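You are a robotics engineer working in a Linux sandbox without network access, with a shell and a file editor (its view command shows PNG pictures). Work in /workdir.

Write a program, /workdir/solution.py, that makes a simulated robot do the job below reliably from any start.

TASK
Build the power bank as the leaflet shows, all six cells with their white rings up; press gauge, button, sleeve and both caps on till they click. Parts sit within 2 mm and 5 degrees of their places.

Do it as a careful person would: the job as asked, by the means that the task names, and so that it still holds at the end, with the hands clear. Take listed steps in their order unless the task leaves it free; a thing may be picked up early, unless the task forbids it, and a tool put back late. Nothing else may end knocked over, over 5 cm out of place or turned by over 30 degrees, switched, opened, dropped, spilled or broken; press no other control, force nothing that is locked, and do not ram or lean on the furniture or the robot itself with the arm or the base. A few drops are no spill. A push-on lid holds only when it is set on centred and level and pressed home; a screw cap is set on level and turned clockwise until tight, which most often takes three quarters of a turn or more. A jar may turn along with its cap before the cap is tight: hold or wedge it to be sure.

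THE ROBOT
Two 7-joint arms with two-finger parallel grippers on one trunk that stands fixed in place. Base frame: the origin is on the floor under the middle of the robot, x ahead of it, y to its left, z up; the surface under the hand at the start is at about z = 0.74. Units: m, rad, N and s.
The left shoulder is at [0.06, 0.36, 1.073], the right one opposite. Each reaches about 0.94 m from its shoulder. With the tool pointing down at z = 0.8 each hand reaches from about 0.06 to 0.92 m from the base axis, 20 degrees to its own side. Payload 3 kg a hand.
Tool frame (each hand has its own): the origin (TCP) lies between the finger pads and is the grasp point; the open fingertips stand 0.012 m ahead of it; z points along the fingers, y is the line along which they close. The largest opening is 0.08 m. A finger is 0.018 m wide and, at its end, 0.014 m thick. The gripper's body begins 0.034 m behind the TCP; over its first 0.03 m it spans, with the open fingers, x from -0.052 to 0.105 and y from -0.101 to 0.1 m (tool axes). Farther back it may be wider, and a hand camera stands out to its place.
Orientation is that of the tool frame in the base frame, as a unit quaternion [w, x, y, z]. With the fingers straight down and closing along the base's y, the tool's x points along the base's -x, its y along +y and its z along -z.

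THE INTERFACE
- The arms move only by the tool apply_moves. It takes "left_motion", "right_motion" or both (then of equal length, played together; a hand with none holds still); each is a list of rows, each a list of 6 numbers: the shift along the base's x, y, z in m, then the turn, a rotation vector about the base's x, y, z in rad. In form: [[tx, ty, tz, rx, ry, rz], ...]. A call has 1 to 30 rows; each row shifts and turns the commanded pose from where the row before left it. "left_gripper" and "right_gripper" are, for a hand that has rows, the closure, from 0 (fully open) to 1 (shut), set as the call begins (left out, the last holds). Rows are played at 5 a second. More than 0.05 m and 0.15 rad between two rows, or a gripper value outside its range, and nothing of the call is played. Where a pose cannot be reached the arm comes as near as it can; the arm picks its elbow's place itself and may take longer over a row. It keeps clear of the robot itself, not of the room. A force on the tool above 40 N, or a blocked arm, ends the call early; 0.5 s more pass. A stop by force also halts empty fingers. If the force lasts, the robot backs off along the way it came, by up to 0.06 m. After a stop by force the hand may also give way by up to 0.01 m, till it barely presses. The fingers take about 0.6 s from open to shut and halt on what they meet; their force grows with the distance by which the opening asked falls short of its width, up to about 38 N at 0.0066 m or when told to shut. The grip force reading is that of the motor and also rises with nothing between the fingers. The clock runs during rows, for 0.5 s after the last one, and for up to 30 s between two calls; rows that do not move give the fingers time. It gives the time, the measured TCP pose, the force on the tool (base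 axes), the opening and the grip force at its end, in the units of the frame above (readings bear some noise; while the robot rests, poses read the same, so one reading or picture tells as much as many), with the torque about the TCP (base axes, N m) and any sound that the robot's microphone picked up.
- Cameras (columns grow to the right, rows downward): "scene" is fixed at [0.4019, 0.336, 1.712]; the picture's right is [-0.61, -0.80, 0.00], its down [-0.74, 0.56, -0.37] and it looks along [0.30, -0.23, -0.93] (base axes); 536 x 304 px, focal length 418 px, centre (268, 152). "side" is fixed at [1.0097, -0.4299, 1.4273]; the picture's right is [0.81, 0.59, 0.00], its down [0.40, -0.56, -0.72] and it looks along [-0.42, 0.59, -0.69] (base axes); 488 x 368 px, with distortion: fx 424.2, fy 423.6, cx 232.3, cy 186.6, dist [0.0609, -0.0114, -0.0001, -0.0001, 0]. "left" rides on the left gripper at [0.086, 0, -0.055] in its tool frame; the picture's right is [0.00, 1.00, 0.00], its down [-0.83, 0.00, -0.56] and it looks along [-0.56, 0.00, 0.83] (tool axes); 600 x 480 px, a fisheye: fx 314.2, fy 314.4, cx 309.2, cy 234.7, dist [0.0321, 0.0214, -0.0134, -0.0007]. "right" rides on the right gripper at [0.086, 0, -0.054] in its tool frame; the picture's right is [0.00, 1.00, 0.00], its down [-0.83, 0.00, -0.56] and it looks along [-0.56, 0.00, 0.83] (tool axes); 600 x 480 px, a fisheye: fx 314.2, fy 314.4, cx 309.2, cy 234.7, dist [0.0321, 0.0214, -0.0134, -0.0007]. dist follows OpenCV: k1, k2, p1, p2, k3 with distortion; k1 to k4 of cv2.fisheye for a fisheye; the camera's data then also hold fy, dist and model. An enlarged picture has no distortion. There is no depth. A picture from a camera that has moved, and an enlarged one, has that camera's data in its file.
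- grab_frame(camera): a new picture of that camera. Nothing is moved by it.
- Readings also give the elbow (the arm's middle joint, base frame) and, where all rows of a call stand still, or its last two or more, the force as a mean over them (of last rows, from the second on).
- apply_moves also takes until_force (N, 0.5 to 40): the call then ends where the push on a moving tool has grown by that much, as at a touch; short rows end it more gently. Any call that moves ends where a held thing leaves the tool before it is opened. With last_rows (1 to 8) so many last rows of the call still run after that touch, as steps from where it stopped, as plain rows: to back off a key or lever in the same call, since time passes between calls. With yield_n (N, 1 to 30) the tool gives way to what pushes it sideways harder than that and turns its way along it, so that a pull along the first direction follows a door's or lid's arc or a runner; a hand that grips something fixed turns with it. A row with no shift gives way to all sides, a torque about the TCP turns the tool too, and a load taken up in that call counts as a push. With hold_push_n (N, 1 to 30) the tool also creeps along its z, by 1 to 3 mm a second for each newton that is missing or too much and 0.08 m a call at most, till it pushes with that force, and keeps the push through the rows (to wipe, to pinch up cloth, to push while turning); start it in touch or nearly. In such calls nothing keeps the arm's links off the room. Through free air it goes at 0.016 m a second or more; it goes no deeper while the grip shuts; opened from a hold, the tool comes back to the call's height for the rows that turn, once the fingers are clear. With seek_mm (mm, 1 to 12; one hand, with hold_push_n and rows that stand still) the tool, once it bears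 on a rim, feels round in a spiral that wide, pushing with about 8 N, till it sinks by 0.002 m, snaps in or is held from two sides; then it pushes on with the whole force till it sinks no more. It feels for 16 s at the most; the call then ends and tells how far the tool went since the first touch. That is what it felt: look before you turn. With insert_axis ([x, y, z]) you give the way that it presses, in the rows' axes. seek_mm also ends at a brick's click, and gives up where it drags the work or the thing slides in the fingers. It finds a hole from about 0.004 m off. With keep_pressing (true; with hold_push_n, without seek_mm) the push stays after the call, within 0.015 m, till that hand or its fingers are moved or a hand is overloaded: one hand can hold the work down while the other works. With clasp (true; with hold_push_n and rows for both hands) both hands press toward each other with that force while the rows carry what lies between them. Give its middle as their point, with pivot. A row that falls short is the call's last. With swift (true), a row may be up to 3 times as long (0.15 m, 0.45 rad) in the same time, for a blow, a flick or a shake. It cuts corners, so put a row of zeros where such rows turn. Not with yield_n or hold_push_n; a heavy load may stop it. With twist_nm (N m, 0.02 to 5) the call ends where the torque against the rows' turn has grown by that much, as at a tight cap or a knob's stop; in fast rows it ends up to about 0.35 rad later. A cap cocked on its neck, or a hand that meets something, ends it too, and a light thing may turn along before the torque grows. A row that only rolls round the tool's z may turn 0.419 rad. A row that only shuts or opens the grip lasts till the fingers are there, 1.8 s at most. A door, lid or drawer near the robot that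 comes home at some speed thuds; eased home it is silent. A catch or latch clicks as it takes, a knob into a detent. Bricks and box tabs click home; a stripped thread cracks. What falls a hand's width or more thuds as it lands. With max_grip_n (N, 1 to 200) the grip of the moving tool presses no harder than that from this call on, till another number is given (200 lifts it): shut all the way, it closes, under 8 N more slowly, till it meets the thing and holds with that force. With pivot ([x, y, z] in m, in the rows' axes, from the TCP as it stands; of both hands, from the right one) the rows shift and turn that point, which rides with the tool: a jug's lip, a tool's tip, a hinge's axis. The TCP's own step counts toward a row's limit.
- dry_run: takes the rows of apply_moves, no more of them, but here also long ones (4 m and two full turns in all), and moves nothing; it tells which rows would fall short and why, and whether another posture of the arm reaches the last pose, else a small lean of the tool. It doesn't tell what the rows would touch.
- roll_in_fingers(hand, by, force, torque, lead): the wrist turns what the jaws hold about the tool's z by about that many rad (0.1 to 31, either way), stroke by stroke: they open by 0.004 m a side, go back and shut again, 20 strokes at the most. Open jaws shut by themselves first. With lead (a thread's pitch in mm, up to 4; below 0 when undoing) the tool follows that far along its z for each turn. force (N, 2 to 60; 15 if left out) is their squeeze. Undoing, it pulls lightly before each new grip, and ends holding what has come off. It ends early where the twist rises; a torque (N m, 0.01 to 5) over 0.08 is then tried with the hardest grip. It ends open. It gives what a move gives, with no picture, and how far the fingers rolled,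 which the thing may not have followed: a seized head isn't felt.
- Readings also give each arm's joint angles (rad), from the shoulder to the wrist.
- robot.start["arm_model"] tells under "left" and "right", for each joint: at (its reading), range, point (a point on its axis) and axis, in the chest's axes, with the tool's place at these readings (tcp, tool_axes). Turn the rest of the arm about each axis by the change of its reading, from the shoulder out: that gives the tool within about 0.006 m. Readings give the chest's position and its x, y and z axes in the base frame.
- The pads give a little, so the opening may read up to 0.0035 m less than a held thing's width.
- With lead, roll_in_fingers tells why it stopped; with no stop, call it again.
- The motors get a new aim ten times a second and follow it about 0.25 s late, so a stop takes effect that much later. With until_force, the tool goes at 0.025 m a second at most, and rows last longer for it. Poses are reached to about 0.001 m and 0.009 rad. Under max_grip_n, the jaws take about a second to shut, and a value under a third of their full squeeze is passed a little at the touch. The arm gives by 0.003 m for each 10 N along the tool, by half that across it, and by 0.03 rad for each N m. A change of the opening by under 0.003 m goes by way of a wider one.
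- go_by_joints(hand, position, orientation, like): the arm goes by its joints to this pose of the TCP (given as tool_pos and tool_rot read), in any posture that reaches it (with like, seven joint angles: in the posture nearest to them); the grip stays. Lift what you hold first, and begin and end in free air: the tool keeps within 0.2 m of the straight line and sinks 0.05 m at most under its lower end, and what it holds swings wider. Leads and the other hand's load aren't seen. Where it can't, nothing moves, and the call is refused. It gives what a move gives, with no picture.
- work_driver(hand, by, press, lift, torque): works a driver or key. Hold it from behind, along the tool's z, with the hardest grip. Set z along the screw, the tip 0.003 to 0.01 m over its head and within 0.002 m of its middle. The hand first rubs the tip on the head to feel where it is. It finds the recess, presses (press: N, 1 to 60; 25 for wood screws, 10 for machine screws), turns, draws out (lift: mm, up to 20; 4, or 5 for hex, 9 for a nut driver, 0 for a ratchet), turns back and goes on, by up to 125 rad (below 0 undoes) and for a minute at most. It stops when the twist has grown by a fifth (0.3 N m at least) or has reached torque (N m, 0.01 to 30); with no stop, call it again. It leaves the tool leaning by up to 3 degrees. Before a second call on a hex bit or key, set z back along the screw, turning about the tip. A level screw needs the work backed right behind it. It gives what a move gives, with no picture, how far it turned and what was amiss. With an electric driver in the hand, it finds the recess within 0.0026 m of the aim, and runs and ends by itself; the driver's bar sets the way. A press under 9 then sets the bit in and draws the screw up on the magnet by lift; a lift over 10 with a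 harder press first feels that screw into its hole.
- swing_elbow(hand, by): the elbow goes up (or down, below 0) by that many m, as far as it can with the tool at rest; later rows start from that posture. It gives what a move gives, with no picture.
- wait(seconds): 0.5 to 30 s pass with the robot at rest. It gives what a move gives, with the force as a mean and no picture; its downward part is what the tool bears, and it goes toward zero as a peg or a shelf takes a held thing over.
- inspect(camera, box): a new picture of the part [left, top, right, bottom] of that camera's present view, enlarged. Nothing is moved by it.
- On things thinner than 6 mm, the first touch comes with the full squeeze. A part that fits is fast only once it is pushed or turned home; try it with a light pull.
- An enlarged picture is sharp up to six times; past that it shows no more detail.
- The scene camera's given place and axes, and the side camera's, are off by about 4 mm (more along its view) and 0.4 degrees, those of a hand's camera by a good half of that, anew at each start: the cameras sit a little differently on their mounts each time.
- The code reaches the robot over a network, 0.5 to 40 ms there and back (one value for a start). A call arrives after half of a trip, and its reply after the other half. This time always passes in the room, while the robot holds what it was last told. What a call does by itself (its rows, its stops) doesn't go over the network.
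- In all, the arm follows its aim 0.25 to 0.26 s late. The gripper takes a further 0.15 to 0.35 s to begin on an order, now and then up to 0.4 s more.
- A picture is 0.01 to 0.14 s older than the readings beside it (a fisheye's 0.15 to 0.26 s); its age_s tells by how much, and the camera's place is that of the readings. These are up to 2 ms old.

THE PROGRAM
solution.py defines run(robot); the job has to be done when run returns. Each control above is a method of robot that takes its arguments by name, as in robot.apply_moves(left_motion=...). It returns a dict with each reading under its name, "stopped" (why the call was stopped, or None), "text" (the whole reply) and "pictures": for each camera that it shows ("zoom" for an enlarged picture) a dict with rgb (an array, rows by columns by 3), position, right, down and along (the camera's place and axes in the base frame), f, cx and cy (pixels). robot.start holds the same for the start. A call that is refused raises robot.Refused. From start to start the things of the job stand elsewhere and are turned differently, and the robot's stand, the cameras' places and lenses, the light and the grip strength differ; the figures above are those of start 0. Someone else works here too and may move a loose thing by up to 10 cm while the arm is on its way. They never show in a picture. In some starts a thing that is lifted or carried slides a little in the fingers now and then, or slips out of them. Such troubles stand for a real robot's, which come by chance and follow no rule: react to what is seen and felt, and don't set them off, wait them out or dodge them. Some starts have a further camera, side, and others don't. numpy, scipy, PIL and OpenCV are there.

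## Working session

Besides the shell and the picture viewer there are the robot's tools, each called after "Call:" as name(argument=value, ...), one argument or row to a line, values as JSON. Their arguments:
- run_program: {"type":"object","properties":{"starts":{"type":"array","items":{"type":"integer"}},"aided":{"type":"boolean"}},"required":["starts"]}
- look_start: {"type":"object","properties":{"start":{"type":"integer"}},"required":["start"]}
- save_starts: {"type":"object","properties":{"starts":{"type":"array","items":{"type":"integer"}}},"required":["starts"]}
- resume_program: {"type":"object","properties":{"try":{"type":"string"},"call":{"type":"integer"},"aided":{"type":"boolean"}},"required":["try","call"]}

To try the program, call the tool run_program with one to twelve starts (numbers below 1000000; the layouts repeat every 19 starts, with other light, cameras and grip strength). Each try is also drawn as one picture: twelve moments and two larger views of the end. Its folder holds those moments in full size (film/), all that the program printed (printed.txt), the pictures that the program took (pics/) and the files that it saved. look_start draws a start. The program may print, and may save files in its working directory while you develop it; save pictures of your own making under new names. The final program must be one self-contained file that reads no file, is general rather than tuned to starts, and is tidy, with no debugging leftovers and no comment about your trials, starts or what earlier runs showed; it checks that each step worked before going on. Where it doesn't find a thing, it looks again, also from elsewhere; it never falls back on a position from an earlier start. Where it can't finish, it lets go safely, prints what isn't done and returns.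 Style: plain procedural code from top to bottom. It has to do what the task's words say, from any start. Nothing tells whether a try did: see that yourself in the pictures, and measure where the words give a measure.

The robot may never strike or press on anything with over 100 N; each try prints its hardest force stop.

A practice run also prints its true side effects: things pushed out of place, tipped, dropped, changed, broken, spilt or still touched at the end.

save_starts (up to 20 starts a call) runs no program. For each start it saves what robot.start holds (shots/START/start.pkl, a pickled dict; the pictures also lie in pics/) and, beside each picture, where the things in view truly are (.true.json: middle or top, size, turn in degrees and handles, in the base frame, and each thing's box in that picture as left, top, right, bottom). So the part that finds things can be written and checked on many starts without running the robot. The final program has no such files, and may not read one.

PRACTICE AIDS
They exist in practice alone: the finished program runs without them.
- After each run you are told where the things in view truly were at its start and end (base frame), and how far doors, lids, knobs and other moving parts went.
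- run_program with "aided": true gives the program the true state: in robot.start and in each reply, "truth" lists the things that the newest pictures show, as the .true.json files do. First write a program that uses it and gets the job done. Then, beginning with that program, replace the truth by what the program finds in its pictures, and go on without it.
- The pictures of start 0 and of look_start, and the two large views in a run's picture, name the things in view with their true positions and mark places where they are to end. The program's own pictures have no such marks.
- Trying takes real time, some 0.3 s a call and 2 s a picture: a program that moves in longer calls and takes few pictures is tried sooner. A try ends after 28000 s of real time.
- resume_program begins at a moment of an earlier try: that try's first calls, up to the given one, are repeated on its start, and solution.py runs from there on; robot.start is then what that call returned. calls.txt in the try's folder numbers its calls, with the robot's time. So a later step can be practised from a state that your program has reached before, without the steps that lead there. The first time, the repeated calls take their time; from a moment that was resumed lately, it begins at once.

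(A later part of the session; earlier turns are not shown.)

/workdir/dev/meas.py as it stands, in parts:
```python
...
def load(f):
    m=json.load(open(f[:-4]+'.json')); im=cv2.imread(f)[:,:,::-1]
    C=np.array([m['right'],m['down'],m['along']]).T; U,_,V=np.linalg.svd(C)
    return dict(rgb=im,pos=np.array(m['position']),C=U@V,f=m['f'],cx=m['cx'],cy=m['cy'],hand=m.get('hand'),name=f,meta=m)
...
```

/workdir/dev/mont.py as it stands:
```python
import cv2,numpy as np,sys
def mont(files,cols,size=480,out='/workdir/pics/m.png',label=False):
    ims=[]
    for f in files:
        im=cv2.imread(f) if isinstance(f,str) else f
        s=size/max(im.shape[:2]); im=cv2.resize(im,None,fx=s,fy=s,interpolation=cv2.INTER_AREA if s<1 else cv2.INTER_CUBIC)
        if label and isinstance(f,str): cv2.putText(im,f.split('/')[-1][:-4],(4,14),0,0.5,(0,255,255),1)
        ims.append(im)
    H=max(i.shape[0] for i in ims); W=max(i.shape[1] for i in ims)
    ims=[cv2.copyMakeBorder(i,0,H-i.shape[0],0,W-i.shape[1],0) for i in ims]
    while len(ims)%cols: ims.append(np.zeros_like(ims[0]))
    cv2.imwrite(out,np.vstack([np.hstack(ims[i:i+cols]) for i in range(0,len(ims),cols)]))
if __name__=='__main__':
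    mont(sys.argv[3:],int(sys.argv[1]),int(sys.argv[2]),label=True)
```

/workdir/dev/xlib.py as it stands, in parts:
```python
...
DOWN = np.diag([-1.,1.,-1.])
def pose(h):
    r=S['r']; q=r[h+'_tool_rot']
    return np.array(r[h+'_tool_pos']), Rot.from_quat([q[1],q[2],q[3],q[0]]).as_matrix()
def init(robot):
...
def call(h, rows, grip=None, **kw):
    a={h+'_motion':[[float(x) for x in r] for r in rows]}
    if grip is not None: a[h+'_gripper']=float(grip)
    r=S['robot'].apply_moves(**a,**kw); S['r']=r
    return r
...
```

Call:
run_program(
  starts=[2,21],
)

```text
start 2: the program ran to its end; ended at 110 s after 107 calls; force stops 0; side effects: none; picture: runs/004_start2/film.png
truly, at the start (base frame, m): case foot middle [0.779, 0.15, 0.745], turned -85.0 degrees; green contact board middle [0.785, 0.255, 0.755], turned -90.0 degrees; grey cell spacer middle [0.785, 0.332, 0.751], turned -90.0 degrees; red cell spacer middle [0.771, 0.42, 0.753], turned -137.0 degrees; round cell middle [0.693, 0.125, 0.772], turned -117.0 degrees; round cell middle [0.616, 0.478, 0.772], turned 15.0 degrees; round cell middle [0.87, 0.287, 0.77], turned -89.0 degrees; round cell middle [0.583, 0.226, 0.777], turned -101.0 degrees; round cell middle [0.795, 0.492, 0.772], turned 33.0 degrees; round cell middle [0.655, 0.334, 0.777], turned -95.0 degrees; yellow contact board middle [0.635, 0.045, 0.755], turned -90.0 degrees; blue power board middle [0.717, 0.229, 0.751], turned -1.0 degrees; charge gauge middle [0.838, -0.106, 0.75], turned 170.0 degrees; orange button middle [0.566, -0.016, 0.745], turned 91.0 degrees; case sleeve middle [0.734, -0.015, 0.785], turned -32.0 degrees; top cap middle [0.704, -0.201, 0.744], turned -78.0 degrees
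truly, at the end (base frame, m): case foot middle [0.779, 0.15, 0.745], turned -85.0 degrees; green contact board middle [0.785, 0.255, 0.755], turned -90.0 degrees; grey cell spacer middle [0.785, 0.332, 0.751], turned -90.0 degrees; red cell spacer middle [0.771, 0.42, 0.753], turned -137.0 degrees; round cell middle [0.693, 0.125, 0.772], turned -117.0 degrees; round cell middle [0.616, 0.478, 0.772], turned 15.0 degrees; round cell middle [0.87, 0.287, 0.77], turned -89.0 degrees; round cell middle [0.583, 0.226, 0.777], turned -101.0 degrees; round cell middle [0.795, 0.492, 0.772], turned 33.0 degrees; round cell middle [0.655, 0.334, 0.777], turned -95.0 degrees; yellow contact board middle [0.635, 0.045, 0.755], turned -90.0 degrees; blue power board middle [0.717, 0.229, 0.751], turned -1.0 degrees; charge gauge middle [0.838, -0.106, 0.75], turned 170.0 degrees; orange button middle [0.566, -0.016, 0.745], turned 91.0 degrees; case sleeve middle [0.734, -0.015, 0.785], turned -32.0 degrees; top cap middle [0.704, -0.201, 0.744], turned -78.0 degrees
0.5 -0.4  4.4 -1.  -1. ]
    [-0.9 -0.3 -0.5 -3.9 -0.9 -1. ]
    [ 0.5 -0.5  0.7 -3.9 -0.9 -1. ]
    [ 0.3  0.6 -0.2  4.4 -1.  -1. ]
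    [ 0.4 -0.4 -0.5  4.4 -1.  -1. ]
    [-0.9  0.6  0.4 -3.9 -0.9  9.1]
dither [-0.4  0.5  0.8  4.   0.  -0.7]
   rest [-0.6 -0.3  1.   6.   0.1 -0.7]
    [ 1.4  0.7 -0.6 -4.  -0.   1.3]
    [-0.2 -0.1 -0.1 -4.  -0.   1.3]
    [-0.3 -0.5  0.2  6.   0.1  1.3]
    [ 0.   0.1 -0.5  0.   0.  -0.7]
    [ 0.4  0.5  0.3  0.   0.  -0.7]
dither [-0.1  0.3  1.  -1.2  4.3 -0. ]
   rest [-0.1  0.6  0.6  1.1  5.9 -0. ]
    [-0.3 -0.5  0.3  0.   0.  -2. ]
    [ 0.1 -0.5 -0.6  0.   0.   4.3]
    [ 0.2  0.8 -0.   0.   0.  -0. ]
    [-0.1 -0.3  0.4  0.   0.  -3.9]
    [ 0.1 -0.8 -0.1  0.   0.   4.3]
slow [ 0.   0.7 -0.6  4.9 -2.8 -7.5]
   rest [-0.1  0.9 -0.5  4.9 -2.8 -5.6]
    [ 0.3  0.3  0.1 -1.   3.9 -1.2]
    [ 0.2 -0.6 -0.2 -1.   3.9 -1.2]
    [ 0.4  0.4 -0.6 -0.9 -4.4 -1.2]
    [-0.5 -0.1  0.3 -1.   3.9  7. ]
    [ 0.  -0.   0.4  5.9 -6.7 -1.2]
slow [ 0.4 -0.2  0.1  0.   0.  -1.5]
   rest [ 0.4  0.1 -0.2  0.   0.  -1.5]
    [ 0.4  0.1 -0.   0.   0.  -1.5]
    [-0.7  0.   0.4  0.   0.  -1.5]
    [ 0.4 -0.3 -0.1  0.   0.  -1.5]
    [-0.1 -0.1 -0.   0.   0.   6.5]
    [-0.  -0.1  0.3  0.   0.  -1.5]
desc [0.2 0.3 0.1 0.  0.  0. ]
desc [ 0.   0.5 -0.1  0.   0.   0. ]
desc [ 0.2  0.4 -0.6  0.   0.   0. ]
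desc [ 0.3  0.5 -0.2  0.   0.   0. ]
desc [0.2 0.7 0.  0.  0.  0. ]
desc [-0.2  0.5 -0.2  0.   0.   0. ]
desc uf [ 0.3  0.4 -0.7  0.   0.   0. ] 68.0 [-0.3, 0.7, 0.0]
desc uf [ 0.2  0.5 -0.5  0.   0.   0. ] 69.3 [-0.3, 0.0, 0.1]
desc uf [ 0.1  0.5 -0.3  0.   0.   0. ] 70.7 [-0.1, -0.6, -0.4]
x [-0.2  0.5 -0.2  0.   0.   0. ]
x [ 0.5  0.6 -0.1  0.   0.   0. ]
x [ 0.1  0.6 -0.1  0.   0.   0. ]
x [-0.1  0.6  0.   0.   0.   0. ]
x [-0.5  0.6 -0.1  0.   0.   0. ]
x [ 0.6  0.6 -0.2  0.   0.   0. ]
x [ 0.2  0.6 -0.2  0.   0.   0. ]
x [-0.1  0.6 -0.1  0.   0.   0. ]
y [-0.1  0.3 -0.2  0.   0.   0. ]
y [-0.1  0.  -0.2  0.   0.   0. ]
y [-0.3  0.8 -0.2  0.   0.   0. ]
y [-0.3  0.4 -0.1  0.   0.   0. ]
y [-0.3  0.1 -0.2  0.   0.   0. ]
y [-0.3 -0.2 -0.2  0.   0.   0. ]
y [-0.2  0.5 -0.2  0.   0.   0. ]
y [-0.2  0.1 -0.1  0.   0.   0. ]
0.25 0.0602 0.1 83.3
0.5 0.04 0.0 84.5
0.75 0.0199 0.1 85.6
0.9 0.0083 0.1 86.5
0.7 0.0242 0.2 87.6
1.0 0.0 26.5 89.1
0.5 0.0399 0.0 90.7
(array([ 0.6212, -0.1348,  1.0876]), array([[-0.00140055, -0.99997501,  0.00692978],
       [-0.11478715,  0.00704474,  0.99336513],
       [-0.99338912,  0.00059581, -0.11479415]]))

start 21: the program ran to its end; ended at 110 s after 107 calls; force stops 0; side effects: none; picture: runs/004_start21/film.png
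truly, at the start (base frame, m): case foot middle [0.779, 0.15, 0.745], turned -85.0 degrees; green contact board middle [0.785, 0.255, 0.755], turned -90.0 degrees; grey cell spacer middle [0.785, 0.332, 0.751], turned -90.0 degrees; red cell spacer middle [0.771, 0.42, 0.753], turned -137.0 degrees; round cell middle [0.693, 0.125, 0.772], turned -117.0 degrees; round cell middle [0.616, 0.478, 0.772], turned 15.0 degrees; round cell middle [0.87, 0.287, 0.77], turned -89.0 degrees; round cell middle [0.583, 0.226, 0.777], turned -101.0 degrees; round cell middle [0.795, 0.492, 0.772], turned 33.0 degrees; round cell middle [0.655, 0.334, 0.777], turned -95.0 degrees; yellow contact board middle [0.635, 0.045, 0.755], turned -90.0 degrees; blue power board middle [0.717, 0.229, 0.751], turned -1.0 degrees; charge gauge middle [0.838, -0.106, 0.75], turned 170.0 degrees; orange button middle [0.566, -0.016, 0.745], turned 91.0 degrees; case sleeve middle [0.734, -0.015, 0.785], turned -32.0 degrees; top cap middle [0.704, -0.201, 0.744], turned -78.0 degrees
truly, at the end (base frame, m): case foot middle [0.779, 0.15, 0.745], turned -85.0 degrees; green contact board middle [0.785, 0.255, 0.755], turned -90.0 degrees; grey cell spacer middle [0.785, 0.332, 0.751], turned -90.0 degrees; red cell spacer middle [0.771, 0.42, 0.753], turned -137.0 degrees; round cell middle [0.693, 0.125, 0.772], turned -117.0 degrees; round cell middle [0.616, 0.478, 0.772], turned 15.0 degrees; round cell middle [0.87, 0.287, 0.77], turned -89.0 degrees; round cell middle [0.583, 0.226, 0.777], turned -101.0 degrees; round cell middle [0.795, 0.492, 0.772], turned 33.0 degrees; round cell middle [0.655, 0.334, 0.777], turned -95.0 degrees; yellow contact board middle [0.635, 0.045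, 0.755], turned -90.0 degrees; blue power board middle [0.717, 0.229, 0.751], turned -1.0 degrees; charge gauge middle [0.838, -0.106, 0.75], turned 170.0 degrees; orange button middle [0.566, -0.016, 0.745], turned 91.0 degrees; case sleeve middle [0.734, -0.015, 0.785], turned -32.0 degrees; top cap middle [0.704, -0.201, 0.744], turned -78.0 degrees
-3.9  0.9]
   rest [ 0.3 -0.6  0.6  0.9 -3.9  0.9]
    [ 0.2 -0.6 -0.6  0.9 -3.9  0.9]
    [-0.2  0.7  0.3 -3.8  7.3  0.9]
    [-0.8 -0.2 -0.8  0.9 -3.9  0.9]
    [ 0.7 -0.   0.7  3.   4.8  0.9]
    [-0.4  0.3 -0.2  0.9 -3.9  0.9]
dither [ 0.2 -0.   0.5  6.   0.1 -0.7]
   rest [ 0.4 -0.   0.2  4.   0.  -0.7]
    [ 0.3  0.2 -0.2  4.   0.  -0.7]
    [-0.1 -0.5  0.3 -6.  -4.1  1.3]
    [-0.1 -0.1 -0.2  2.   0.  -0.7]
    [-0.1  0.8  0.5  0.   0.   3.3]
    [ 0.7 -0.3 -0.4  0.   0.  -0.7]
dither [ 0.5 -0.2  0.3 -5.5  3.1  2. ]
   rest [ 0.5 -0.  -0.2 -5.9  1.1 -0. ]
    [0.5 0.2 0.8 0.  0.  2.3]
    [ 0.4  0.1  0.5  0.4  2.  -2. ]
    [-0.3 -0.1 -0.4  0.4  2.  -2. ]
    [-0.5 -0.  -0.7  0.4  2.   6.2]
    [ 0.1  0.7  1.  -1.5 -7.9 -2. ]
slow [ 0.   0.3  0.4  6.3 -0.4 -5.6]
   rest [-0.1  0.3  0.4  6.3 -0.4 -5.6]
    [ 0.7 -0.3  0.8 -2.4  1.4  2.7]
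    [-0.2 -0.2 -0.2 -3.   3.3 -5.6]
    [-0.1 -0.2 -0.5  2.6 -9.7  2.7]
    [-0.2  0.7 -0.  -2.4  1.4  2.7]
    [ 0.1 -0.7  0.1 -2.4  1.4  2.7]
slow [ 0.7 -0.2  1.6 -2.  -0.2 -3.5]
   rest [ 0.5 -0.1  1.1 -2.  -0.2 -3.5]
    [-0.5  0.2 -0.  -0.4  4.   2.5]
    [ 0.7 -0.2 -0.6 -0.4  4.   2.5]
    [-0.9  0.2 -0.1 -3.6 -4.3  2.5]
    [ 0.2  0.   0.3 -0.4  4.  -5.5]
    [ 0.4 -0.5 -0.3  8.   0.7  2.5]
desc [-0.2 -0.1  0.3  0.   0.   0. ]
desc [-0.2 -0.2  0.5  0.   0.   0. ]
desc [0.  0.1 0.8 0.  0.  0. ]
desc [-0.4  0.  -0.2  0.   0.   0. ]
desc [-0.2  0.   0.3  0.   0.   0. ]
desc [0.  0.3 0.6 0.  0.  0. ]
desc uf [-0.2  0.   0.9  0.   0.   0. ] 68.0 [1.1, 0.3, -0.1]
desc uf [0.1 0.1 0.8 0.  0.  0. ] 69.3 [0.2, -0.3, 0.4]
desc uf [0.  0.  0.3 0.  0.  0. ] 70.7 [0.2, -0.6, -0.1]
x [-0.3  0.   0.4  0.   0.   0. ]
x [-0.6  0.   0.5  0.   0.   0. ]
x [-0.9  0.   0.4  0.   0.   0. ]
x [0.3 0.6 0.5 0.  0.  0. ]
x [-0.1  0.6  0.5  0.   0.   0. ]
x [-0.4  0.5  0.6  0.   0.   0. ]
x [ 0.1  0.4 -0.5  0.   0.   0. ]
x [-0.2  0.1  0.8  0.   0.   0. ]
y [-0.3 -0.2  0.7  0.   0.   0. ]
y [-0.2 -0.5  0.7  0.   0.   0. ]
y [-0.2 -0.8  0.7  0.   0.   0. ]
y [0.2 0.  0.5 0.  0.  0. ]
y [ 0.2 -0.3  0.5  0.   0.   0. ]
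y [ 0.2 -0.6  0.5  0.   0.   0. ]
y [-0.4  0.5  0.5  0.   0.   0. ]
y [-0.4  0.1  0.5  0.   0.   0. ]
0.25 0.0599 0.0 83.4
0.5 0.0399 0.2 84.5
0.75 0.0198 0.1 85.4
0.9 0.0081 0.0 86.5
0.7 0.0241 0.0 87.7
1.0 0.0002 18.5 88.6
0.5 0.0399 0.0 89.7
(array([ 0.6211, -0.1342,  1.0882]), array([[ 0.00071078, -0.999987  ,  0.00504841],
       [-0.11479384,  0.00493345,  0.99337709],
       [-0.99338908, -0.0012856 , -0.11478884]]))
```

```bash
cd /workdir; ls runs; cat runs/004_start2/printed.txt; cd runs/004_start2; python3 ../../dev/mont.py 4 480 hand_?.png fing_?.png own_?.png
```

```text
002_start2
003_start2
004_start2
004_start21
plain [ 0.4 -0.2  0.2 -1.9 -4.   1.5]
   rest [ 0.2  0.1 -0.2  0.1 -4.   1.5]
    [ 0.3  0.1 -0.2 -0.2  6.   1.5]
    [-0.5 -0.1 -0.5  0.1 -4.  -4.5]
    [-0.3  0.3  0.6 -0.2  6.  -4.5]
    [ 0.6 -0.1  0.6 -1.9 -4.   3.5]
    [-0.5 -0.1 -0.4 -1.9 -4.   3.5]
plain [-0.9  0.5 -0.   4.4 -1.  -1. ]
   rest [-0.5  0.5 -0.4  4.4 -1.  -1. ]
    [-0.9 -0.3 -0.5 -3.9 -0.9 -1. ]
    [ 0.5 -0.5  0.7 -3.9 -0.9 -1. ]
    [ 0.3  0.6 -0.2  4.4 -1.  -1. ]
    [ 0.4 -0.4 -0.5  4.4 -1.  -1. ]
    [-0.9  0.6  0.4 -3.9 -0.9  9.1]
dither [-0.4  0.5  0.8  4.   0.  -0.7]
   rest [-0.6 -0.3  1.   6.   0.1 -0.7]
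    [ 1.4  0.7 -0.6 -4.  -0.   1.3]
    [-0.2 -0.1 -0.1 -4.  -0.   1.3]
    [-0.3 -0.5  0.2  6.   0.1  1.3]
    [ 0.   0.1 -0.5  0.   0.  -0.7]
    [ 0.4  0.5  0.3  0.   0.  -0.7]
dither [-0.1  0.3  1.  -1.2  4.3 -0. ]
   rest [-0.1  0.6  0.6  1.1  5.9 -0. ]
    [-0.3 -0.5  0.3  0.   0.  -2. ]
    [ 0.1 -0.5 -0.6  0.   0.   4.3]
    [ 0.2  0.8 -0.   0.   0.  -0. ]
    [-0.1 -0.3  0.4  0.   0.  -3.9]
    [ 0.1 -0.8 -0.1  0.   0.   4.3]
slow [ 0.   0.7 -0.6  4.9 -2.8 -7.5]
   rest [-0.1  0.9 -0.5  4.9 -2.8 -5.6]
    [ 0.3  0.3  0.1 -1.   3.9 -1.2]
    [ 0.2 -0.6 -0.2 -1.   3.9 -1.2]
    [ 0.4  0.4 -0.6 -0.9 -4.4 -1.2]
    [-0.5 -0.1  0.3 -1.   3.9  7. ]
    [ 0.  -0.   0.4  5.9 -6.7 -1.2]
slow [ 0.4 -0.2  0.1  0.   0.  -1.5]
   rest [ 0.4  0.1 -0.2  0.   0.  -1.5]
    [ 0.4  0.1 -0.   0.   0.  -1.5]
    [-0.7  0.   0.4  0.   0.  -1.5]
    [ 0.4 -0.3 -0.1  0.   0.  -1.5]
    [-0.1 -0.1 -0.   0.   0.   6.5]
    [-0.  -0.1  0.3  0.   0.  -1.5]
desc [0.2 0.3 0.1 0.  0.  0. ]
desc [ 0.   0.5 -0.1  0.   0.   0. ]
desc [ 0.2  0.4 -0.6  0.   0.   0. ]
desc [ 0.3  0.5 -0.2  0.   0.   0. ]
desc [0.2 0.7 0.  0.  0.  0. ]
desc [-0.2  0.5 -0.2  0.   0.   0. ]
desc uf [ 0.3  0.4 -0.7  0.   0.   0. ] 68.0 [-0.3, 0.7, 0.0]
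desc uf [ 0.2  0.5 -0.5  0.   0.   0. ] 69.3 [-0.3, 0.0, 0.1]
desc uf [ 0.1  0.5 -0.3  0.   0.   0. ] 70.7 [-0.1, -0.6, -0.4]
x [-0.2  0.5 -0.2  0.   0.   0. ]
x [ 0.5  0.6 -0.1  0.   0.   0. ]
x [ 0.1  0.6 -0.1  0.   0.   0. ]
x [-0.1  0.6  0.   0.   0.   0. ]
x [-0.5  0.6 -0.1  0.   0.   0. ]
x [ 0.6  0.6 -0.2  0.   0.   0. ]
x [ 0.2  0.6 -0.2  0.   0.   0. ]
x [-0.1  0.6 -0.1  0.   0.   0. ]
y [-0.1  0.3 -0.2  0.   0.   0. ]
y [-0.1  0.  -0.2  0.   0.   0. ]
y [-0.3  0.8 -0.2  0.   0.   0. ]
y [-0.3  0.4 -0.1  0.   0.   0. ]
y [-0.3  0.1 -0.2  0.   0.   0. ]
y [-0.3 -0.2 -0.2  0.   0.   0. ]
y [-0.2  0.5 -0.2  0.   0.   0. ]
y [-0.2  0.1 -0.1  0.   0.   0. ]
0.25 0.0602 0.1 83.3
0.5 0.04 0.0 84.5
0.75 0.0199 0.1 85.6
0.9 0.0083 0.1 86.5
0.7 0.0242 0.2 87.6
1.0 0.0 26.5 89.1
0.5 0.0399 0.0 90.7
(array([ 0.6212, -0.1348,  1.0876]), array([[-0.00140055, -0.99997501,  0.00692978],
       [-0.11478715,  0.00704474,  0.99336513],
       [-0.99338912,  0.00059581, -0.11479415]]))
```

View /workdir/pics/m.png

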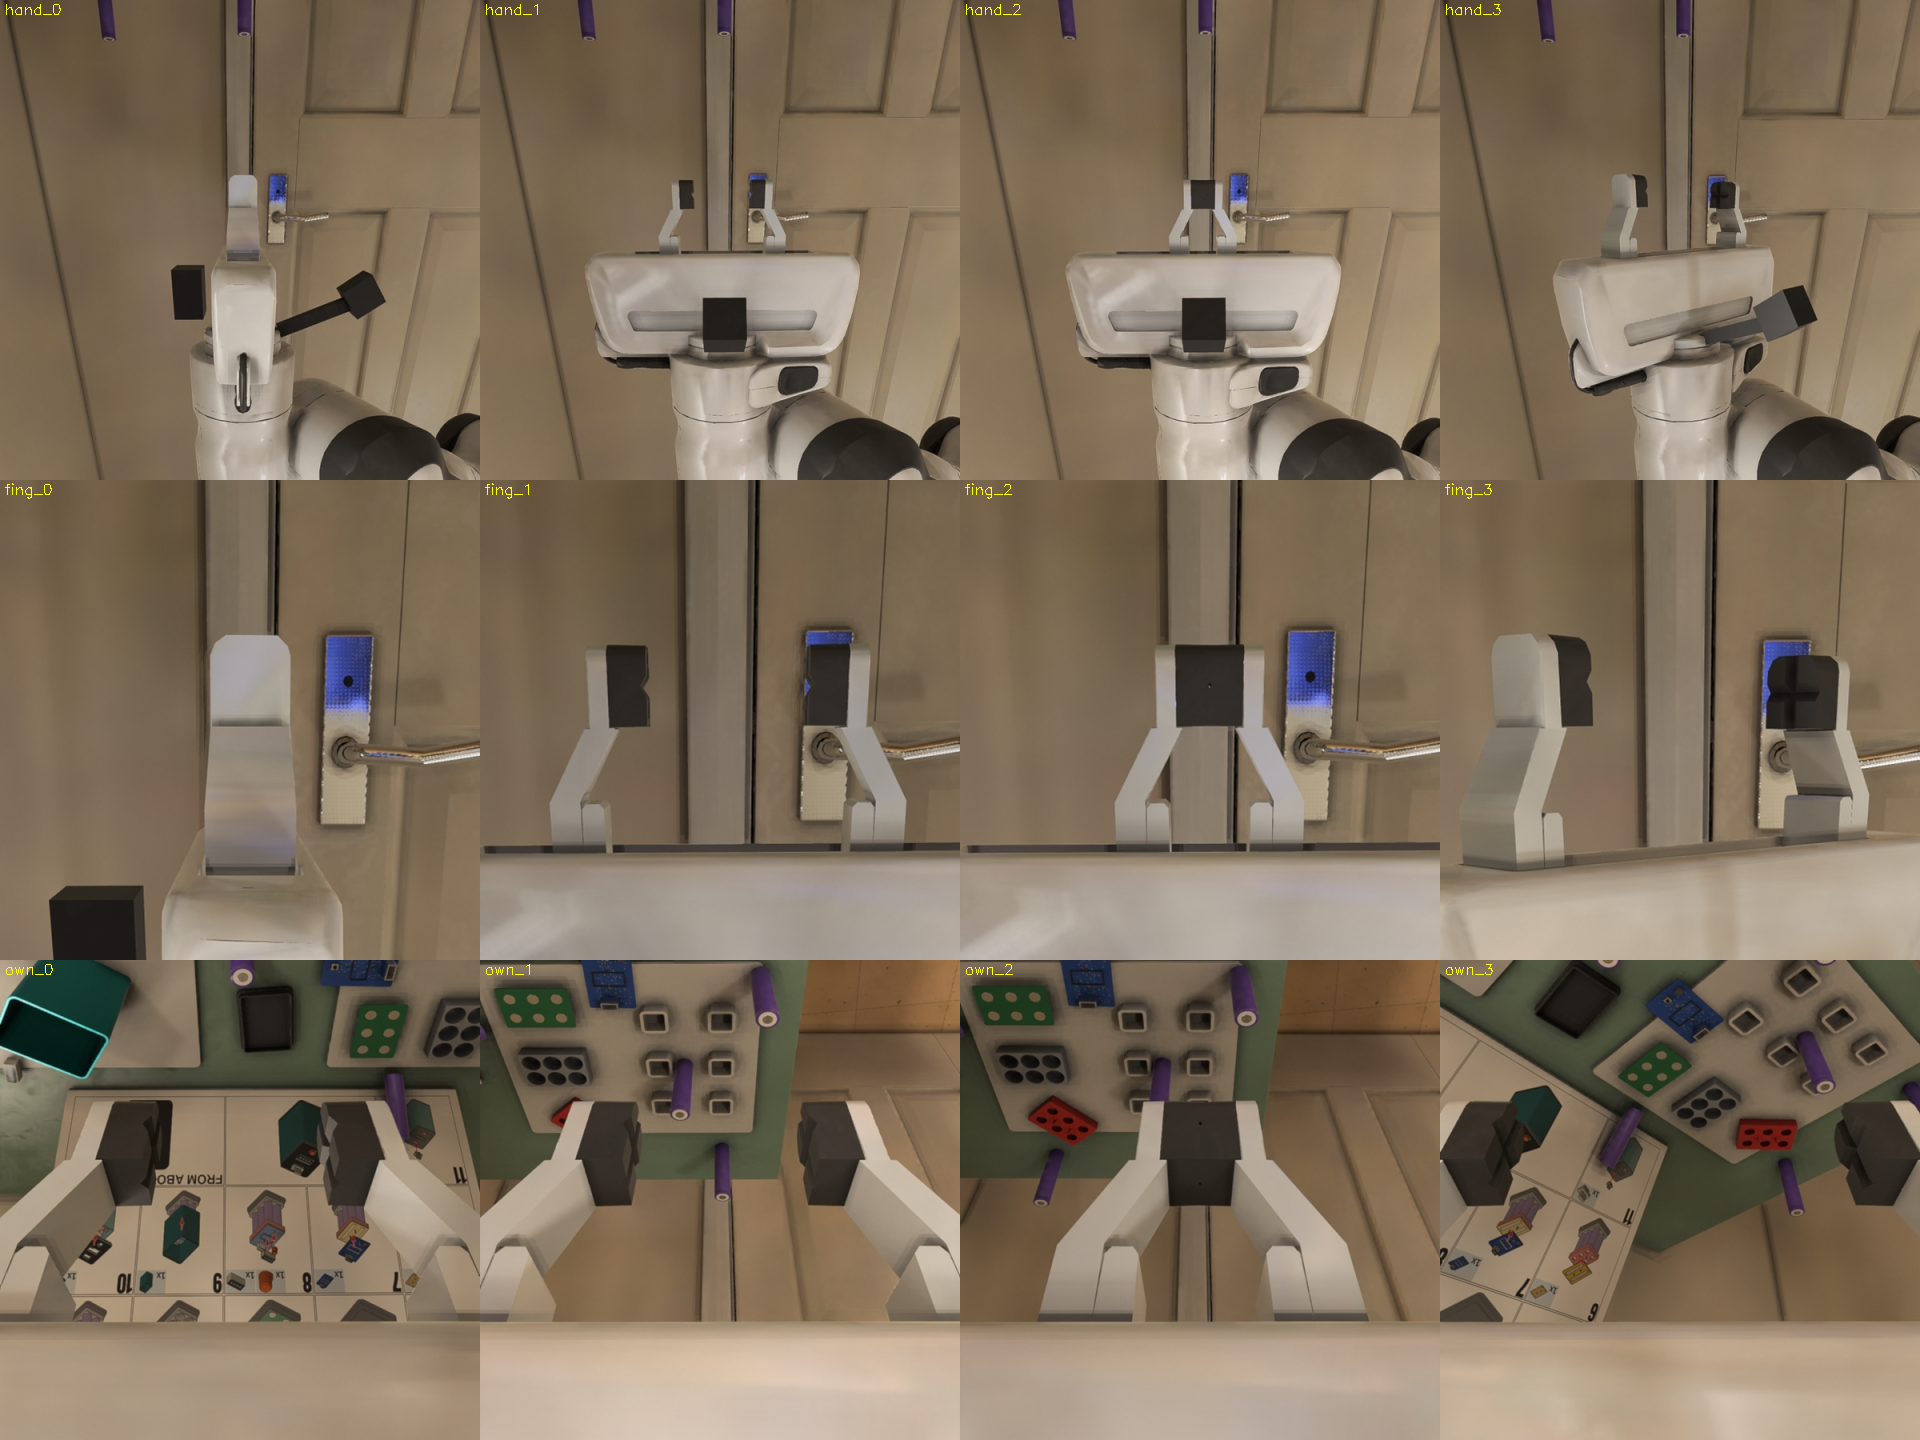

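```bash
cd /workdir; cat > dev/e3.py <<'EOF'
def run(robot):
    np.set_printoptions(suppress=True,linewidth=200)
    init(robot); h='left'; rng=np.random.default_rng(0); Z=[0]*6
    p0,R0=pose(h); C={'c':np.r_[p0,0,0,0]}; f=open('log.txt','w')
    def go(rows,tag,**k):
        r=call(h,rows,**k); C['c']=C['c']+np.sum(rows,0)
        q,Q=pose(h); e=(np.r_[q,Rot.from_matrix(Q@DOWN.T).as_rotvec()]-C['c'])*1e3
        print(tag,e.round(1),(np.array(r['left_joint angles'])*1e3).round().astype(int),r['time'],file=f); return e*1e-3
    d=np.r_[0.68,0.1,0.9,0,0,0]-C['c']; go([d/8]*8,'go')
    for k in range(4): go([Z],'rest')
    for k in range(14): go([[0,0,0,0,0,0.0015]],'yaw+')
    for k in range(10): go([[0,0,0,0,0,-0.0015]],'yaw-')
    for k in range(14): go([[0.0001,0.00018,0,0,0,0]],'lat+')
    for k in range(10): go([[-0.0001,-0.00018,0,0,0,0]],'lat-')
    for k in range(12): go([[0,0,-0.00025,0,0,0]],'z-')
    for a in (np.array([0,0,0.006,0,0,0]),np.array([0.005,0.005,0.005,0.02,0.02,0.04])):
      for k in range(8):
        o=np.r_[0.0002,0.0002,0.0002,0.001,0.001,0.001]*(k>2)
        go([a+o,Z,-a/2,-a/2,Z],'rep')
    print(robot.dry_run(left_motion=[[0.3,0,0,0,0,0]]),file=f)
    print(robot.dry_run(left_motion=[[0.03,0,0,0,0,0.3]])['text'],file=f)
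    print(robot.dry_run(left_motion=[[0.0,0,0,0,0,1.0]]*3)['text'],file=f)
    f.close()
EOF
cat dev/xlib.py dev/e3.py > solution.py
```

```text
(no output)
```

Call:
run_program(
  starts=[2],
)

```text
start 2: the program ran to its end; ended at 74 s after 84 calls; force stops 0; side effects: none; picture: runs/005_start2/film.png
truly, at the start (base frame, m): case foot middle [0.779, 0.15, 0.745], turned -85.0 degrees; green contact board middle [0.785, 0.255, 0.755], turned -90.0 degrees; grey cell spacer middle [0.785, 0.332, 0.751], turned -90.0 degrees; red cell spacer middle [0.771, 0.42, 0.753], turned -137.0 degrees; round cell middle [0.693, 0.125, 0.772], turned -117.0 degrees; round cell middle [0.616, 0.478, 0.772], turned 15.0 degrees; round cell middle [0.87, 0.287, 0.77], turned -89.0 degrees; round cell middle [0.583, 0.226, 0.777], turned -101.0 degrees; round cell middle [0.795, 0.492, 0.772], turned 33.0 degrees; round cell middle [0.655, 0.334, 0.777], turned -95.0 degrees; yellow contact board middle [0.635, 0.045, 0.755], turned -90.0 degrees; blue power board middle [0.717, 0.229, 0.751], turned -1.0 degrees; charge gauge middle [0.838, -0.106, 0.75], turned 170.0 degrees; orange button middle [0.566, -0.016, 0.745], turned 91.0 degrees; case sleeve middle [0.734, -0.015, 0.785], turned -32.0 degrees; top cap middle [0.704, -0.201, 0.744], turned -78.0 degrees
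truly, at the end (base frame, m): case foot middle [0.779, 0.15, 0.745], turned -85.0 degrees; green contact board middle [0.785, 0.255, 0.755], turned -90.0 degrees; grey cell spacer middle [0.785, 0.332, 0.751], turned -90.0 degrees; red cell spacer middle [0.771, 0.42, 0.753], turned -137.0 degrees; round cell middle [0.693, 0.125, 0.772], turned -117.0 degrees; round cell middle [0.616, 0.478, 0.772], turned 15.0 degrees; round cell middle [0.87, 0.287, 0.77], turned -89.0 degrees; round cell middle [0.583, 0.226, 0.777], turned -101.0 degrees; round cell middle [0.795, 0.492, 0.772], turned 33.0 degrees; round cell middle [0.655, 0.334, 0.777], turned -95.0 degrees; yellow contact board middle [0.635, 0.045, 0.755], turned -90.0 degrees; blue power board middle [0.717, 0.229, 0.751], turned -1.0 degrees; charge gauge middle [0.838, -0.106, 0.75], turned 170.0 degrees; orange button middle [0.566, -0.016, 0.745], turned 91.0 degrees; case sleeve middle [0.734, -0.015, 0.785], turned -32.0 degrees; top cap middle [0.704, -0.201, 0.744], turned -78.0 degrees
```

```bash
cd /workdir; cat runs/005_start2/log.txt | tr -s ' ' | cut -c1-700
```

```text
go [ 1.3 0.5 -0.1 0. 0. 0. ] [ 265 576 150 1709 -106 866 461] 3.0
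rest [ 1.2 -0.5 0.2 0. 0. 0. ] [ 267 578 150 1707 -106 866 463] 4.4
rest [ 1.1 -0.4 0. 0. 0. 0. ] [ 267 578 150 1707 -106 866 463] 5.2
rest [ 1.1 -0.4 0.1 0. 0. 0. ] [ 267 578 150 1707 -106 866 463] 5.9
rest [ 1.1 -0.4 0.1 0. 0. 0. ] [ 267 578 150 1707 -106 866 463] 6.6
yaw+ [ 1.1 -0.4 0.1 0. 0. -1.5] [ 267 578 150 1707 -106 866 463] 7.3
yaw+ [ 0.2 -0.3 -0.3 0. 0. -3. ] [ 267 574 150 1712 -106 864 463] 8.0
yaw+ [ 0.3 -0.3 -0.1 0. 0. -4.5] [ 267 574 150 1710 -106 864 463] 8.8
yaw+ [ 0.3 -0.2 -0.2 0. 0. 2. ] [ 267 574 148 1710 -106 864 471] 9.5
yaw+ [ 0.3 -0.3 -0.1 0. 0. 0.5] [ 267 574 148 1710 -106 864 469] 10.2
yaw+ [ 0.3 -0.3 -0.1 0. 0. -1. ] [ 267 574 148 1710 -106 864 469] 10.9
yaw+ [ 0.3 -0.3 -0.1 0. 0. -2.5] [ 267 574 148 1710 -106 864 469] 11.6
yaw+ [ 0.3 -0.3 -0.1 0. 0. -4. ] [ 267 574 148 1710 -106 864 469] 12.4
yaw+ [ 0.3 -0.3 -0.1 0. 0. -5.5] [ 267 574 148 1710 -106 864 469] 13.1
yaw+ [ 0.3 -0.3 -0.1 0. 0. 3. ] [ 269 574 147 1710 -105 864 478] 13.8
yaw+ [ 0.3 -0.3 -0.1 0. 0. 1.5] [ 269 574 147 1710 -105 864 478] 14.5
yaw+ [ 0.3 -0.3 -0.2 0. 0. -0. ] [ 269 574 147 1710 -105 864 478] 15.2
yaw+ [ 0.3 -0.3 -0.2 0. 0. -1.5] [ 269 574 147 1710 -105 864 478] 16.0
yaw+ [ 0.3 -0.3 -0.2 0. 0. -3. ] [ 269 574 147 1710 -105 864 478] 16.7
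yaw- [ 0.3 -0.3 -0.1 0. 0. -1.5] [ 269 574 147 1710 -105 864 478] 17.4
yaw- [ 0.3 -0.3 -0.1 0. 0. -0. ] [ 269 574 147 1710 -105 864 478] 18.1
yaw- [ 0.3 -0.3 -0.1 0. 0. 1.5] [ 269 574 147 1710 -105 864 478] 18.9
yaw- [ 0.3 -0.3 -0.1 0. 0. 3. ] [ 269 574 147 1710 -105 864 478] 19.6
yaw- [ 0.3 -0.3 -0.1 0. 0. 4.5] [ 269 574 147 1710 -105 864 478] 20.3
yaw- [ 0.3 -0.3 -0.1 0. 0. 6. ] [ 269 574 147 1710 -105 864 478] 21.0
yaw- [ 0.3 -0.3 -0.1 0. 0. -2.5] [ 267 574 148 1710 -106 864 469] 21.7
yaw- [ 0.3 -0.3 -0.2 0. 0. -1. ] [ 267 574 148 1710 -106 864 469] 22.5
yaw- [ 0.3 -0.3 -0.1 0. 0. 0.5] [ 267 574 148 1710 -106 864 469] 23.2
yaw- [ 0.3 -0.3 -0.1 0. 0. 2. ] [ 267 574 148 1710 -106 864 469] 23.9
lat+ [ 0.2 -0.5 -0.1 0. 0. 2. ] [ 267 574 148 1710 -106 864 469] 24.6
lat+ [ 0.1 -0.7 -0.1 0. 0. 2. ] [ 267 574 148 1710 -106 864 469] 25.4
lat+ [ 0. -0.8 -0.1 0. 0. 2. ] [ 267 574 148 1710 -106 864 469] 26.1
lat+ [ 0.4 -1. 0.5 0. 0. 2. ] [ 267 574 148 1709 -105 866 469] 26.8
lat+ [ 0.2 -1.2 0.4 0. 0. 2. ] [ 267 574 148 1709 -105 866 469] 27.5
lat+ [ 0.2 -0.2 0.4 0. 0. 2. ] [ 265 574 148 1710 -105 866 468] 28.2
lat+ [ 0.1 -0.5 0.5 0. 0. 2. ] [ 265 574 148 1710 -105 866 468] 29.0
lat+ [ 0. -0.6 0.5 0. 0. 2. ] [ 265 574 148 1710 -105 866 468] 29.7
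lat+ [-0.1 -0.8 0.5 0. 0. 2. ] [ 265 574 148 1710 -105 866 468] 30.4
lat+ [-0.2 0.3 0.5 0. 0. 2. ] [ 265 572 148 1712 -105 864 466] 31.1
lat+ [-0.2 0. 0.6 0. 0. 2. ] [ 265 572 148 1712 -105 864 466] 31.9
lat+ [-0.4 -0.2 0.5 0. 0. 2. ] [ 265 572 148 1712 -105 864 466] 32.6
lat+ [ 0.5 -0.8 0.6 0. 0. 2. ] [ 265 576 148 1707 -105 866 466] 33.3
lat+ [0.6 0.3 0.3 0. 0. 2. ] [ 264 574 147 1709 -105 866 464] 34.0
lat- [0.7 0.4 0.5 0. 0. 2. ] [ 264 574 147 1709 -105 866 464] 34.7
lat- [ 0.6 -0.7 0.7 0. 0. 2. ] [ 265 576 147 1707 -105 866 466] 35.5
lat- [ 0.7 -0.4 0.6 0. 0. 2. ] [ 265 576 147 1707 -105 866 466] 36.2
lat- [ 0.8 -0.2 0.7 0. 0. 2. ] [ 265 576 147 1707 -105 866 466] 36.9
lat- [ 0.9 -0. 0.7 0. 0. 2. ] [ 265 576 148 1707 -105 866 466] 37.6
lat- [1. 0.2 0.7 0. 0. 2. ] [ 265 576 147 1707 -105 866 466] 38.3
lat- [-0.1 -0.5 0.4 0. 0. 2. ] [ 267 574 148 1710 -105 866 468] 39.1
lat- [ 0.1 -0.3 0.5 0. 0. 2. ] [ 267 574 148 1710 -105 866 468] 39.8
lat- [ 0.2 -0.1 0.4 0. 0. 2. ] [ 267 574 148 1710 -105 866 468] 40.5
lat- [0.3 0.1 0.5 0. 0. 2. ] [ 267 574 148 1710 -105 866 468] 41.2
z- [ 0.4 -0.1 -0.3 0. 0. 2. ] [ 267 576 148 1710 -105 864 468] 42.0
z- [ 0.4 -0.1 0.1 0. 0. 2. ] [ 267 576 148 1710 -105 864 468] 42.7
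z- [ 0.4 -0.1 0.3 0. 0. 2. ] [ 267 576 148 1710 -105 864 468] 43.4
z- [ 0.4 -0.1 0.5 0. 0. 2. ] [ 267 576 148 1710 -105 864 468] 44.1
z- [ 0.2 -1.1 0.8 0. 0. 2. ] [ 267 576 148 1709 -105 864 469] 45.0
z- [ 0.1 -1.1 0.9 0. 0. 2. ] [ 267 576 148 1709 -106 864 469] 45.7
z- [ 0.4 -0.8 0.1 0. 0. 2. ] [ 267 578 148 1710 -106 862 469] 46.4
z- [ 0.4 -0.8 0.4 0. 0. 2. ] [ 267 578 148 1710 -106 862 469] 47.1
z- [ 0.4 -0.8 0.6 0. 0. 2. ] [ 267 578 148 1710 -106 862 469] 47.9
z- [ 0.4 -0.8 0.9 0. 0. 2. ] [ 267 578 148 1710 -106 862 469] 48.6
z- [ 0.4 -0.8 1.1 0. 0. 2. ] [ 267 578 148 1710 -106 862 469] 49.3
z- [ 0.2 -1. 0.4 0. 0. 2. ] [ 269 579 147 1710 -106 860 469] 50.0
rep [ 0.3 -0.9 0.7 0. 0. 2. ] [ 269 579 147 1710 -106 860 469] 51.5
rep [ 0.1 -0.7 1.2 0. 0. 2. ] [ 269 578 147 1710 -106 860 469] 53.1
rep [ 0.2 -0.6 0.9 0. 0. 2. ] [ 269 579 147 1710 -105 860 469] 54.6
rep [ 0. -0.8 0.6 -1. -1. 1. ] [ 269 579 147 1710 -105 860 469] 56.1
rep [ 0.6 -0.5 0.6 -2. -2. -0. ] [ 269 579 145 1709 -105 862 468] 57.6
rep [ 0.4 -0.5 1.4 -3. -3. -1. ] [ 269 578 145 1709 -105 862 468] 59.2
rep [ 0.2 -0.9 1.3 -4. -4. -2. ] [ 269 578 145 1709 -105 864 468] 60.7
rep [ 0.5 -0.1 1.2 1. -1. -3. ] [ 271 581 143 1702 -106 874 468] 62.2
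rep [ 0.5 -0.2 1. 1. 1. -1. ] [ 271 581 143 1702 -106 874 468] 63.7
rep [ 0.4 -0.4 1.1 3. 3. -1. ] [ 272 583 141 1696 -106 881 471] 65.2
rep [ 0.2 -0.1 1.2 1. 3. -3. ] [ 271 581 141 1698 -105 880 466] 66.8
rep [ 0. -0.8 1.1 -0. -2. -0. ] [ 272 579 141 1702 -106 873 471] 68.3
rep [ 0.2 -0.1 1.2 -1. 1. -1. ] [ 271 581 141 1696 -103 881 468] 69.8
rep [ 0.8 -0.3 0.4 2. -0. -2. ] [ 274 585 138 1691 -106 885 471] 71.3
rep [ 0.2 -0.2 0.7 5. 5. -3. ] [ 276 586 138 1686 -106 895 469] 72.8
rep [ 0.1 -0.3 1.2 4. -2. 4. ] [ 278 581 134 1695 -108 885 478] 74.4
{'stopped': None, 'text': 'left hand would fall short: row 1 (row 1: the arm is stretched; short by 0.163 m and 0.0 rad; no clear posture reaches the last pose from here)', 'left hand would fall short': 'row 1 (row 1: the arm is stretched; short by 0.163 m and 0.0 rad; no clear posture reaches the last pose from here)', 'pictures': {}}
every row is in reach
left hand would fall short: row 3 (row 3: the arm would meet the other arm; short by 0.0 m and 0.995 rad; another posture of the arm reaches the last pose)
```

```bash
cd /workdir; cat > dev/e4.py <<'EOF'
def run(robot):
    init(robot); h='left'; rng=np.random.default_rng(0); Z=[0]*6
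    p0,R0=pose(h); C={'c':np.r_[p0,0,0,0]}; L=[]
    def go(rows,tag,**k):
        r=call(h,rows,**k); C['c']=C['c']+np.sum(rows,0)
        q,Q=pose(h); L.append((tag,C['c'].copy(),np.r_[q,Rot.from_matrix(Q@DOWN.T).as_rotvec()],r['left_joint angles'],r['left_elbow'],r['time']))
    c=np.r_[0.68,0.1,0.9,0,0,0]; d=c-C['c']; go([d/8]*8,'go')
    for tag,k in (('plain',{}),('swift',{'swift':True})):
        for i in range(45):
            t=c+np.r_[rng.uniform(-4,4,3)*1e-3,0,0,rng.uniform(-.03,.03)]
            go([t-C['c'],Z],tag,**k)
    pickle.dump(L,open('log.pkl','wb'))
EOF
cat dev/xlib.py dev/e4.py > solution.py
```

```text
(no output)
```

Call:
run_program(
  starts=[2],
)

```text
start 2: the program ran to its end; ended at 85 s after 91 calls; force stops 0; side effects: none; picture: runs/006_start2/film.png
truly, at the start (base frame, m): case foot middle [0.779, 0.15, 0.745], turned -85.0 degrees; green contact board middle [0.785, 0.255, 0.755], turned -90.0 degrees; grey cell spacer middle [0.785, 0.332, 0.751], turned -90.0 degrees; red cell spacer middle [0.771, 0.42, 0.753], turned -137.0 degrees; round cell middle [0.693, 0.125, 0.772], turned -117.0 degrees; round cell middle [0.616, 0.478, 0.772], turned 15.0 degrees; round cell middle [0.87, 0.287, 0.77], turned -89.0 degrees; round cell middle [0.583, 0.226, 0.777], turned -101.0 degrees; round cell middle [0.795, 0.492, 0.772], turned 33.0 degrees; round cell middle [0.655, 0.334, 0.777], turned -95.0 degrees; yellow contact board middle [0.635, 0.045, 0.755], turned -90.0 degrees; blue power board middle [0.717, 0.229, 0.751], turned -1.0 degrees; charge gauge middle [0.838, -0.106, 0.75], turned 170.0 degrees; orange button middle [0.566, -0.016, 0.745], turned 91.0 degrees; case sleeve middle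 [0.734, -0.015, 0.785], turned -32.0 degrees; top cap middle [0.704, -0.201, 0.744], turned -78.0 degrees
truly, at the end (base frame, m): case foot middle [0.779, 0.15, 0.745], turned -85.0 degrees; green contact board middle [0.785, 0.255, 0.755], turned -90.0 degrees; grey cell spacer middle [0.785, 0.332, 0.751], turned -90.0 degrees; red cell spacer middle [0.771, 0.42, 0.753], turned -137.0 degrees; round cell middle [0.693, 0.125, 0.772], turned -117.0 degrees; round cell middle [0.616, 0.478, 0.772], turned 15.0 degrees; round cell middle [0.87, 0.287, 0.77], turned -89.0 degrees; round cell middle [0.583, 0.226, 0.777], turned -101.0 degrees; round cell middle [0.795, 0.492, 0.772], turned 33.0 degrees; round cell middle [0.655, 0.334, 0.777], turned -95.0 degrees; yellow contact board middle [0.635, 0.045, 0.755], turned -90.0 degrees; blue power board middle [0.717, 0.229, 0.751], turned -1.0 degrees; charge gauge middle [0.838, -0.106, 0.75], turned 170.0 degrees; orange button middle [0.566, -0.016, 0.745], turned 91.0 degrees; case sleeve middle [0.734, -0.015, 0.785], turned -32.0 degrees; top cap middle [0.704, -0.201, 0.744], turned -78.0 degrees
```

```bash
cd /workdir; python3 -c "
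import pickle,numpy as np
np.set_printoptions(suppress=True,linewidth=200,precision=2)
L=pickle.load(open('runs/006_start2/log.pkl','rb'))
for tag in ('plain','swift'):
    c=np.array([l[1] for l in L if l[0]==tag])*1e3; m=np.array([l[2] for l in L if l[0]==tag])*1e3
    e=m-c; print(tag,'mean',e.mean(0),'sd',e.std(0))
    for a in (0,1,2,5):
        per=np.linspace(0.5,2,600) if a<3 else np.linspace(5,12,600); F=np.abs(np.exp(2j*np.pi*m[:,a,None]/per).mean(0)); k=F.argmax()
        d=np.diff(m[:,a]); G=np.abs(np.exp(2j*np.pi*d[:,None]/per).mean(0)); j=G.argmax()
        print(a,'period',per[k].round(3),F[k].round(2),'diff',per[j].round(3),G[j].round(2),'corr dir',np.corrcoef(np.sign(np.diff(c[:,a])),e[1:,a])[0,1].round(2))
    for a in (0,1,2): print(np.sort(m[:,a]-c[:,a].mean().round()))
"

```

```text
plain mean [ 0.08 -0.24  0.25  0.09  1.29 -0.82] sd [0.38 0.38 0.4  0.41 0.96 2.5 ]
0 period 0.57 0.24 diff 0.71 0.33 corr dir -0.02
1 period 0.558 0.38 diff 0.56 0.39 corr dir -0.22
2 period 0.553 0.31 diff 0.963 0.26 corr dir 0.01
5 period 8.938 0.47 diff 8.997 0.62 corr dir -0.25
[-4.1 -3.7 -3.5 -3.2 -3.2 -3.1 -3.1 -2.9 -2.8 -2.1 -1.9 -1.6 -1.4 -1.3 -1.3 -1.1 -1.  -0.9 -0.8 -0.7 -0.7 -0.7 -0.6 -0.1 -0.1  0.4  0.8  0.9  1.   1.   1.3  1.7  1.7  2.   2.   2.3  2.6  2.6  2.9
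  3.1  3.3  3.5  3.6  3.8  3.8]
[-4.6 -4.2 -3.6 -3.5 -3.5 -2.8 -2.5 -2.4 -2.4 -2.  -1.8 -1.8 -1.7 -1.6 -1.5 -1.3 -1.3 -0.1 -0.1 -0.1 -0.1  0.1  0.3  0.4  0.4  0.8  0.9  1.   1.1  1.2  1.3  1.4  1.5  2.   2.1  2.6  2.8  2.9  2.9
  3.1  3.2  3.2  3.5  3.7  4.3]
[-4.7 -4.3 -4.2 -4.2 -3.2 -3.  -2.9 -2.9 -2.5 -2.  -1.9 -1.7 -1.5 -1.1 -0.9 -0.9 -0.8 -0.4 -0.3 -0.3 -0.3  0.5  0.6  0.8  0.8  0.8  0.9  1.   1.3  1.4  1.6  1.6  1.9  1.9  2.2  2.5  2.6  2.6  2.7
  2.8  2.9  2.9  3.   3.4  3.6]
swift mean [ 0.18 -0.3   0.43  0.    1.47  0.16] sd [0.37 0.31 0.34 0.   0.88 2.42]
0 period 1.972 0.3 diff 0.588 0.4 corr dir -0.04
1 period 0.648 0.28 diff 1.309 0.33 corr dir -0.27
2 period 0.595 0.25 diff 0.69 0.26 corr dir 0.07
5 period 5.07 0.28 diff 8.541 0.54 corr dir -0.2
[-4.6 -4.4 -4.4 -4.1 -4.  -3.6 -2.7 -2.7 -2.5 -2.3 -2.3 -1.8 -1.4 -0.9 -0.9 -0.8 -0.7 -0.5 -0.5 -0.5 -0.5 -0.4 -0.4 -0.1 -0.1  0.2  0.7  0.8  0.9  0.9  1.   1.2  1.2  1.4  1.5  1.8  2.   2.   2.
  2.   2.1  2.3  2.6  2.9  3.5]
[-4.  -3.9 -3.8 -3.6 -3.6 -3.3 -3.1 -3.  -2.2 -2.  -1.8 -1.7 -1.6 -1.4 -1.3 -1.3 -1.2 -1.2 -1.1 -1.1 -0.8 -0.2 -0.1  0.1  0.2  0.5  0.7  0.8  1.1  1.3  1.3  1.4  1.4  1.6  1.7  1.8  2.   2.   2.1
  2.1  2.2  2.6  2.7  3.4  3.9]
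[-3.3 -3.  -3.  -2.8 -2.5 -2.4 -2.2 -2.2 -2.2 -2.  -1.8 -1.6 -1.6 -1.4 -1.2 -1.  -0.8 -0.5 -0.3 -0.1  0.2  0.2  0.6  0.9  0.9  1.1  1.3  1.5  1.9  1.9  2.3  2.6  2.6  2.6  3.   3.1  3.4  3.6  3.7
  3.8  3.8  3.8  4.1  4.2  4.4]
```

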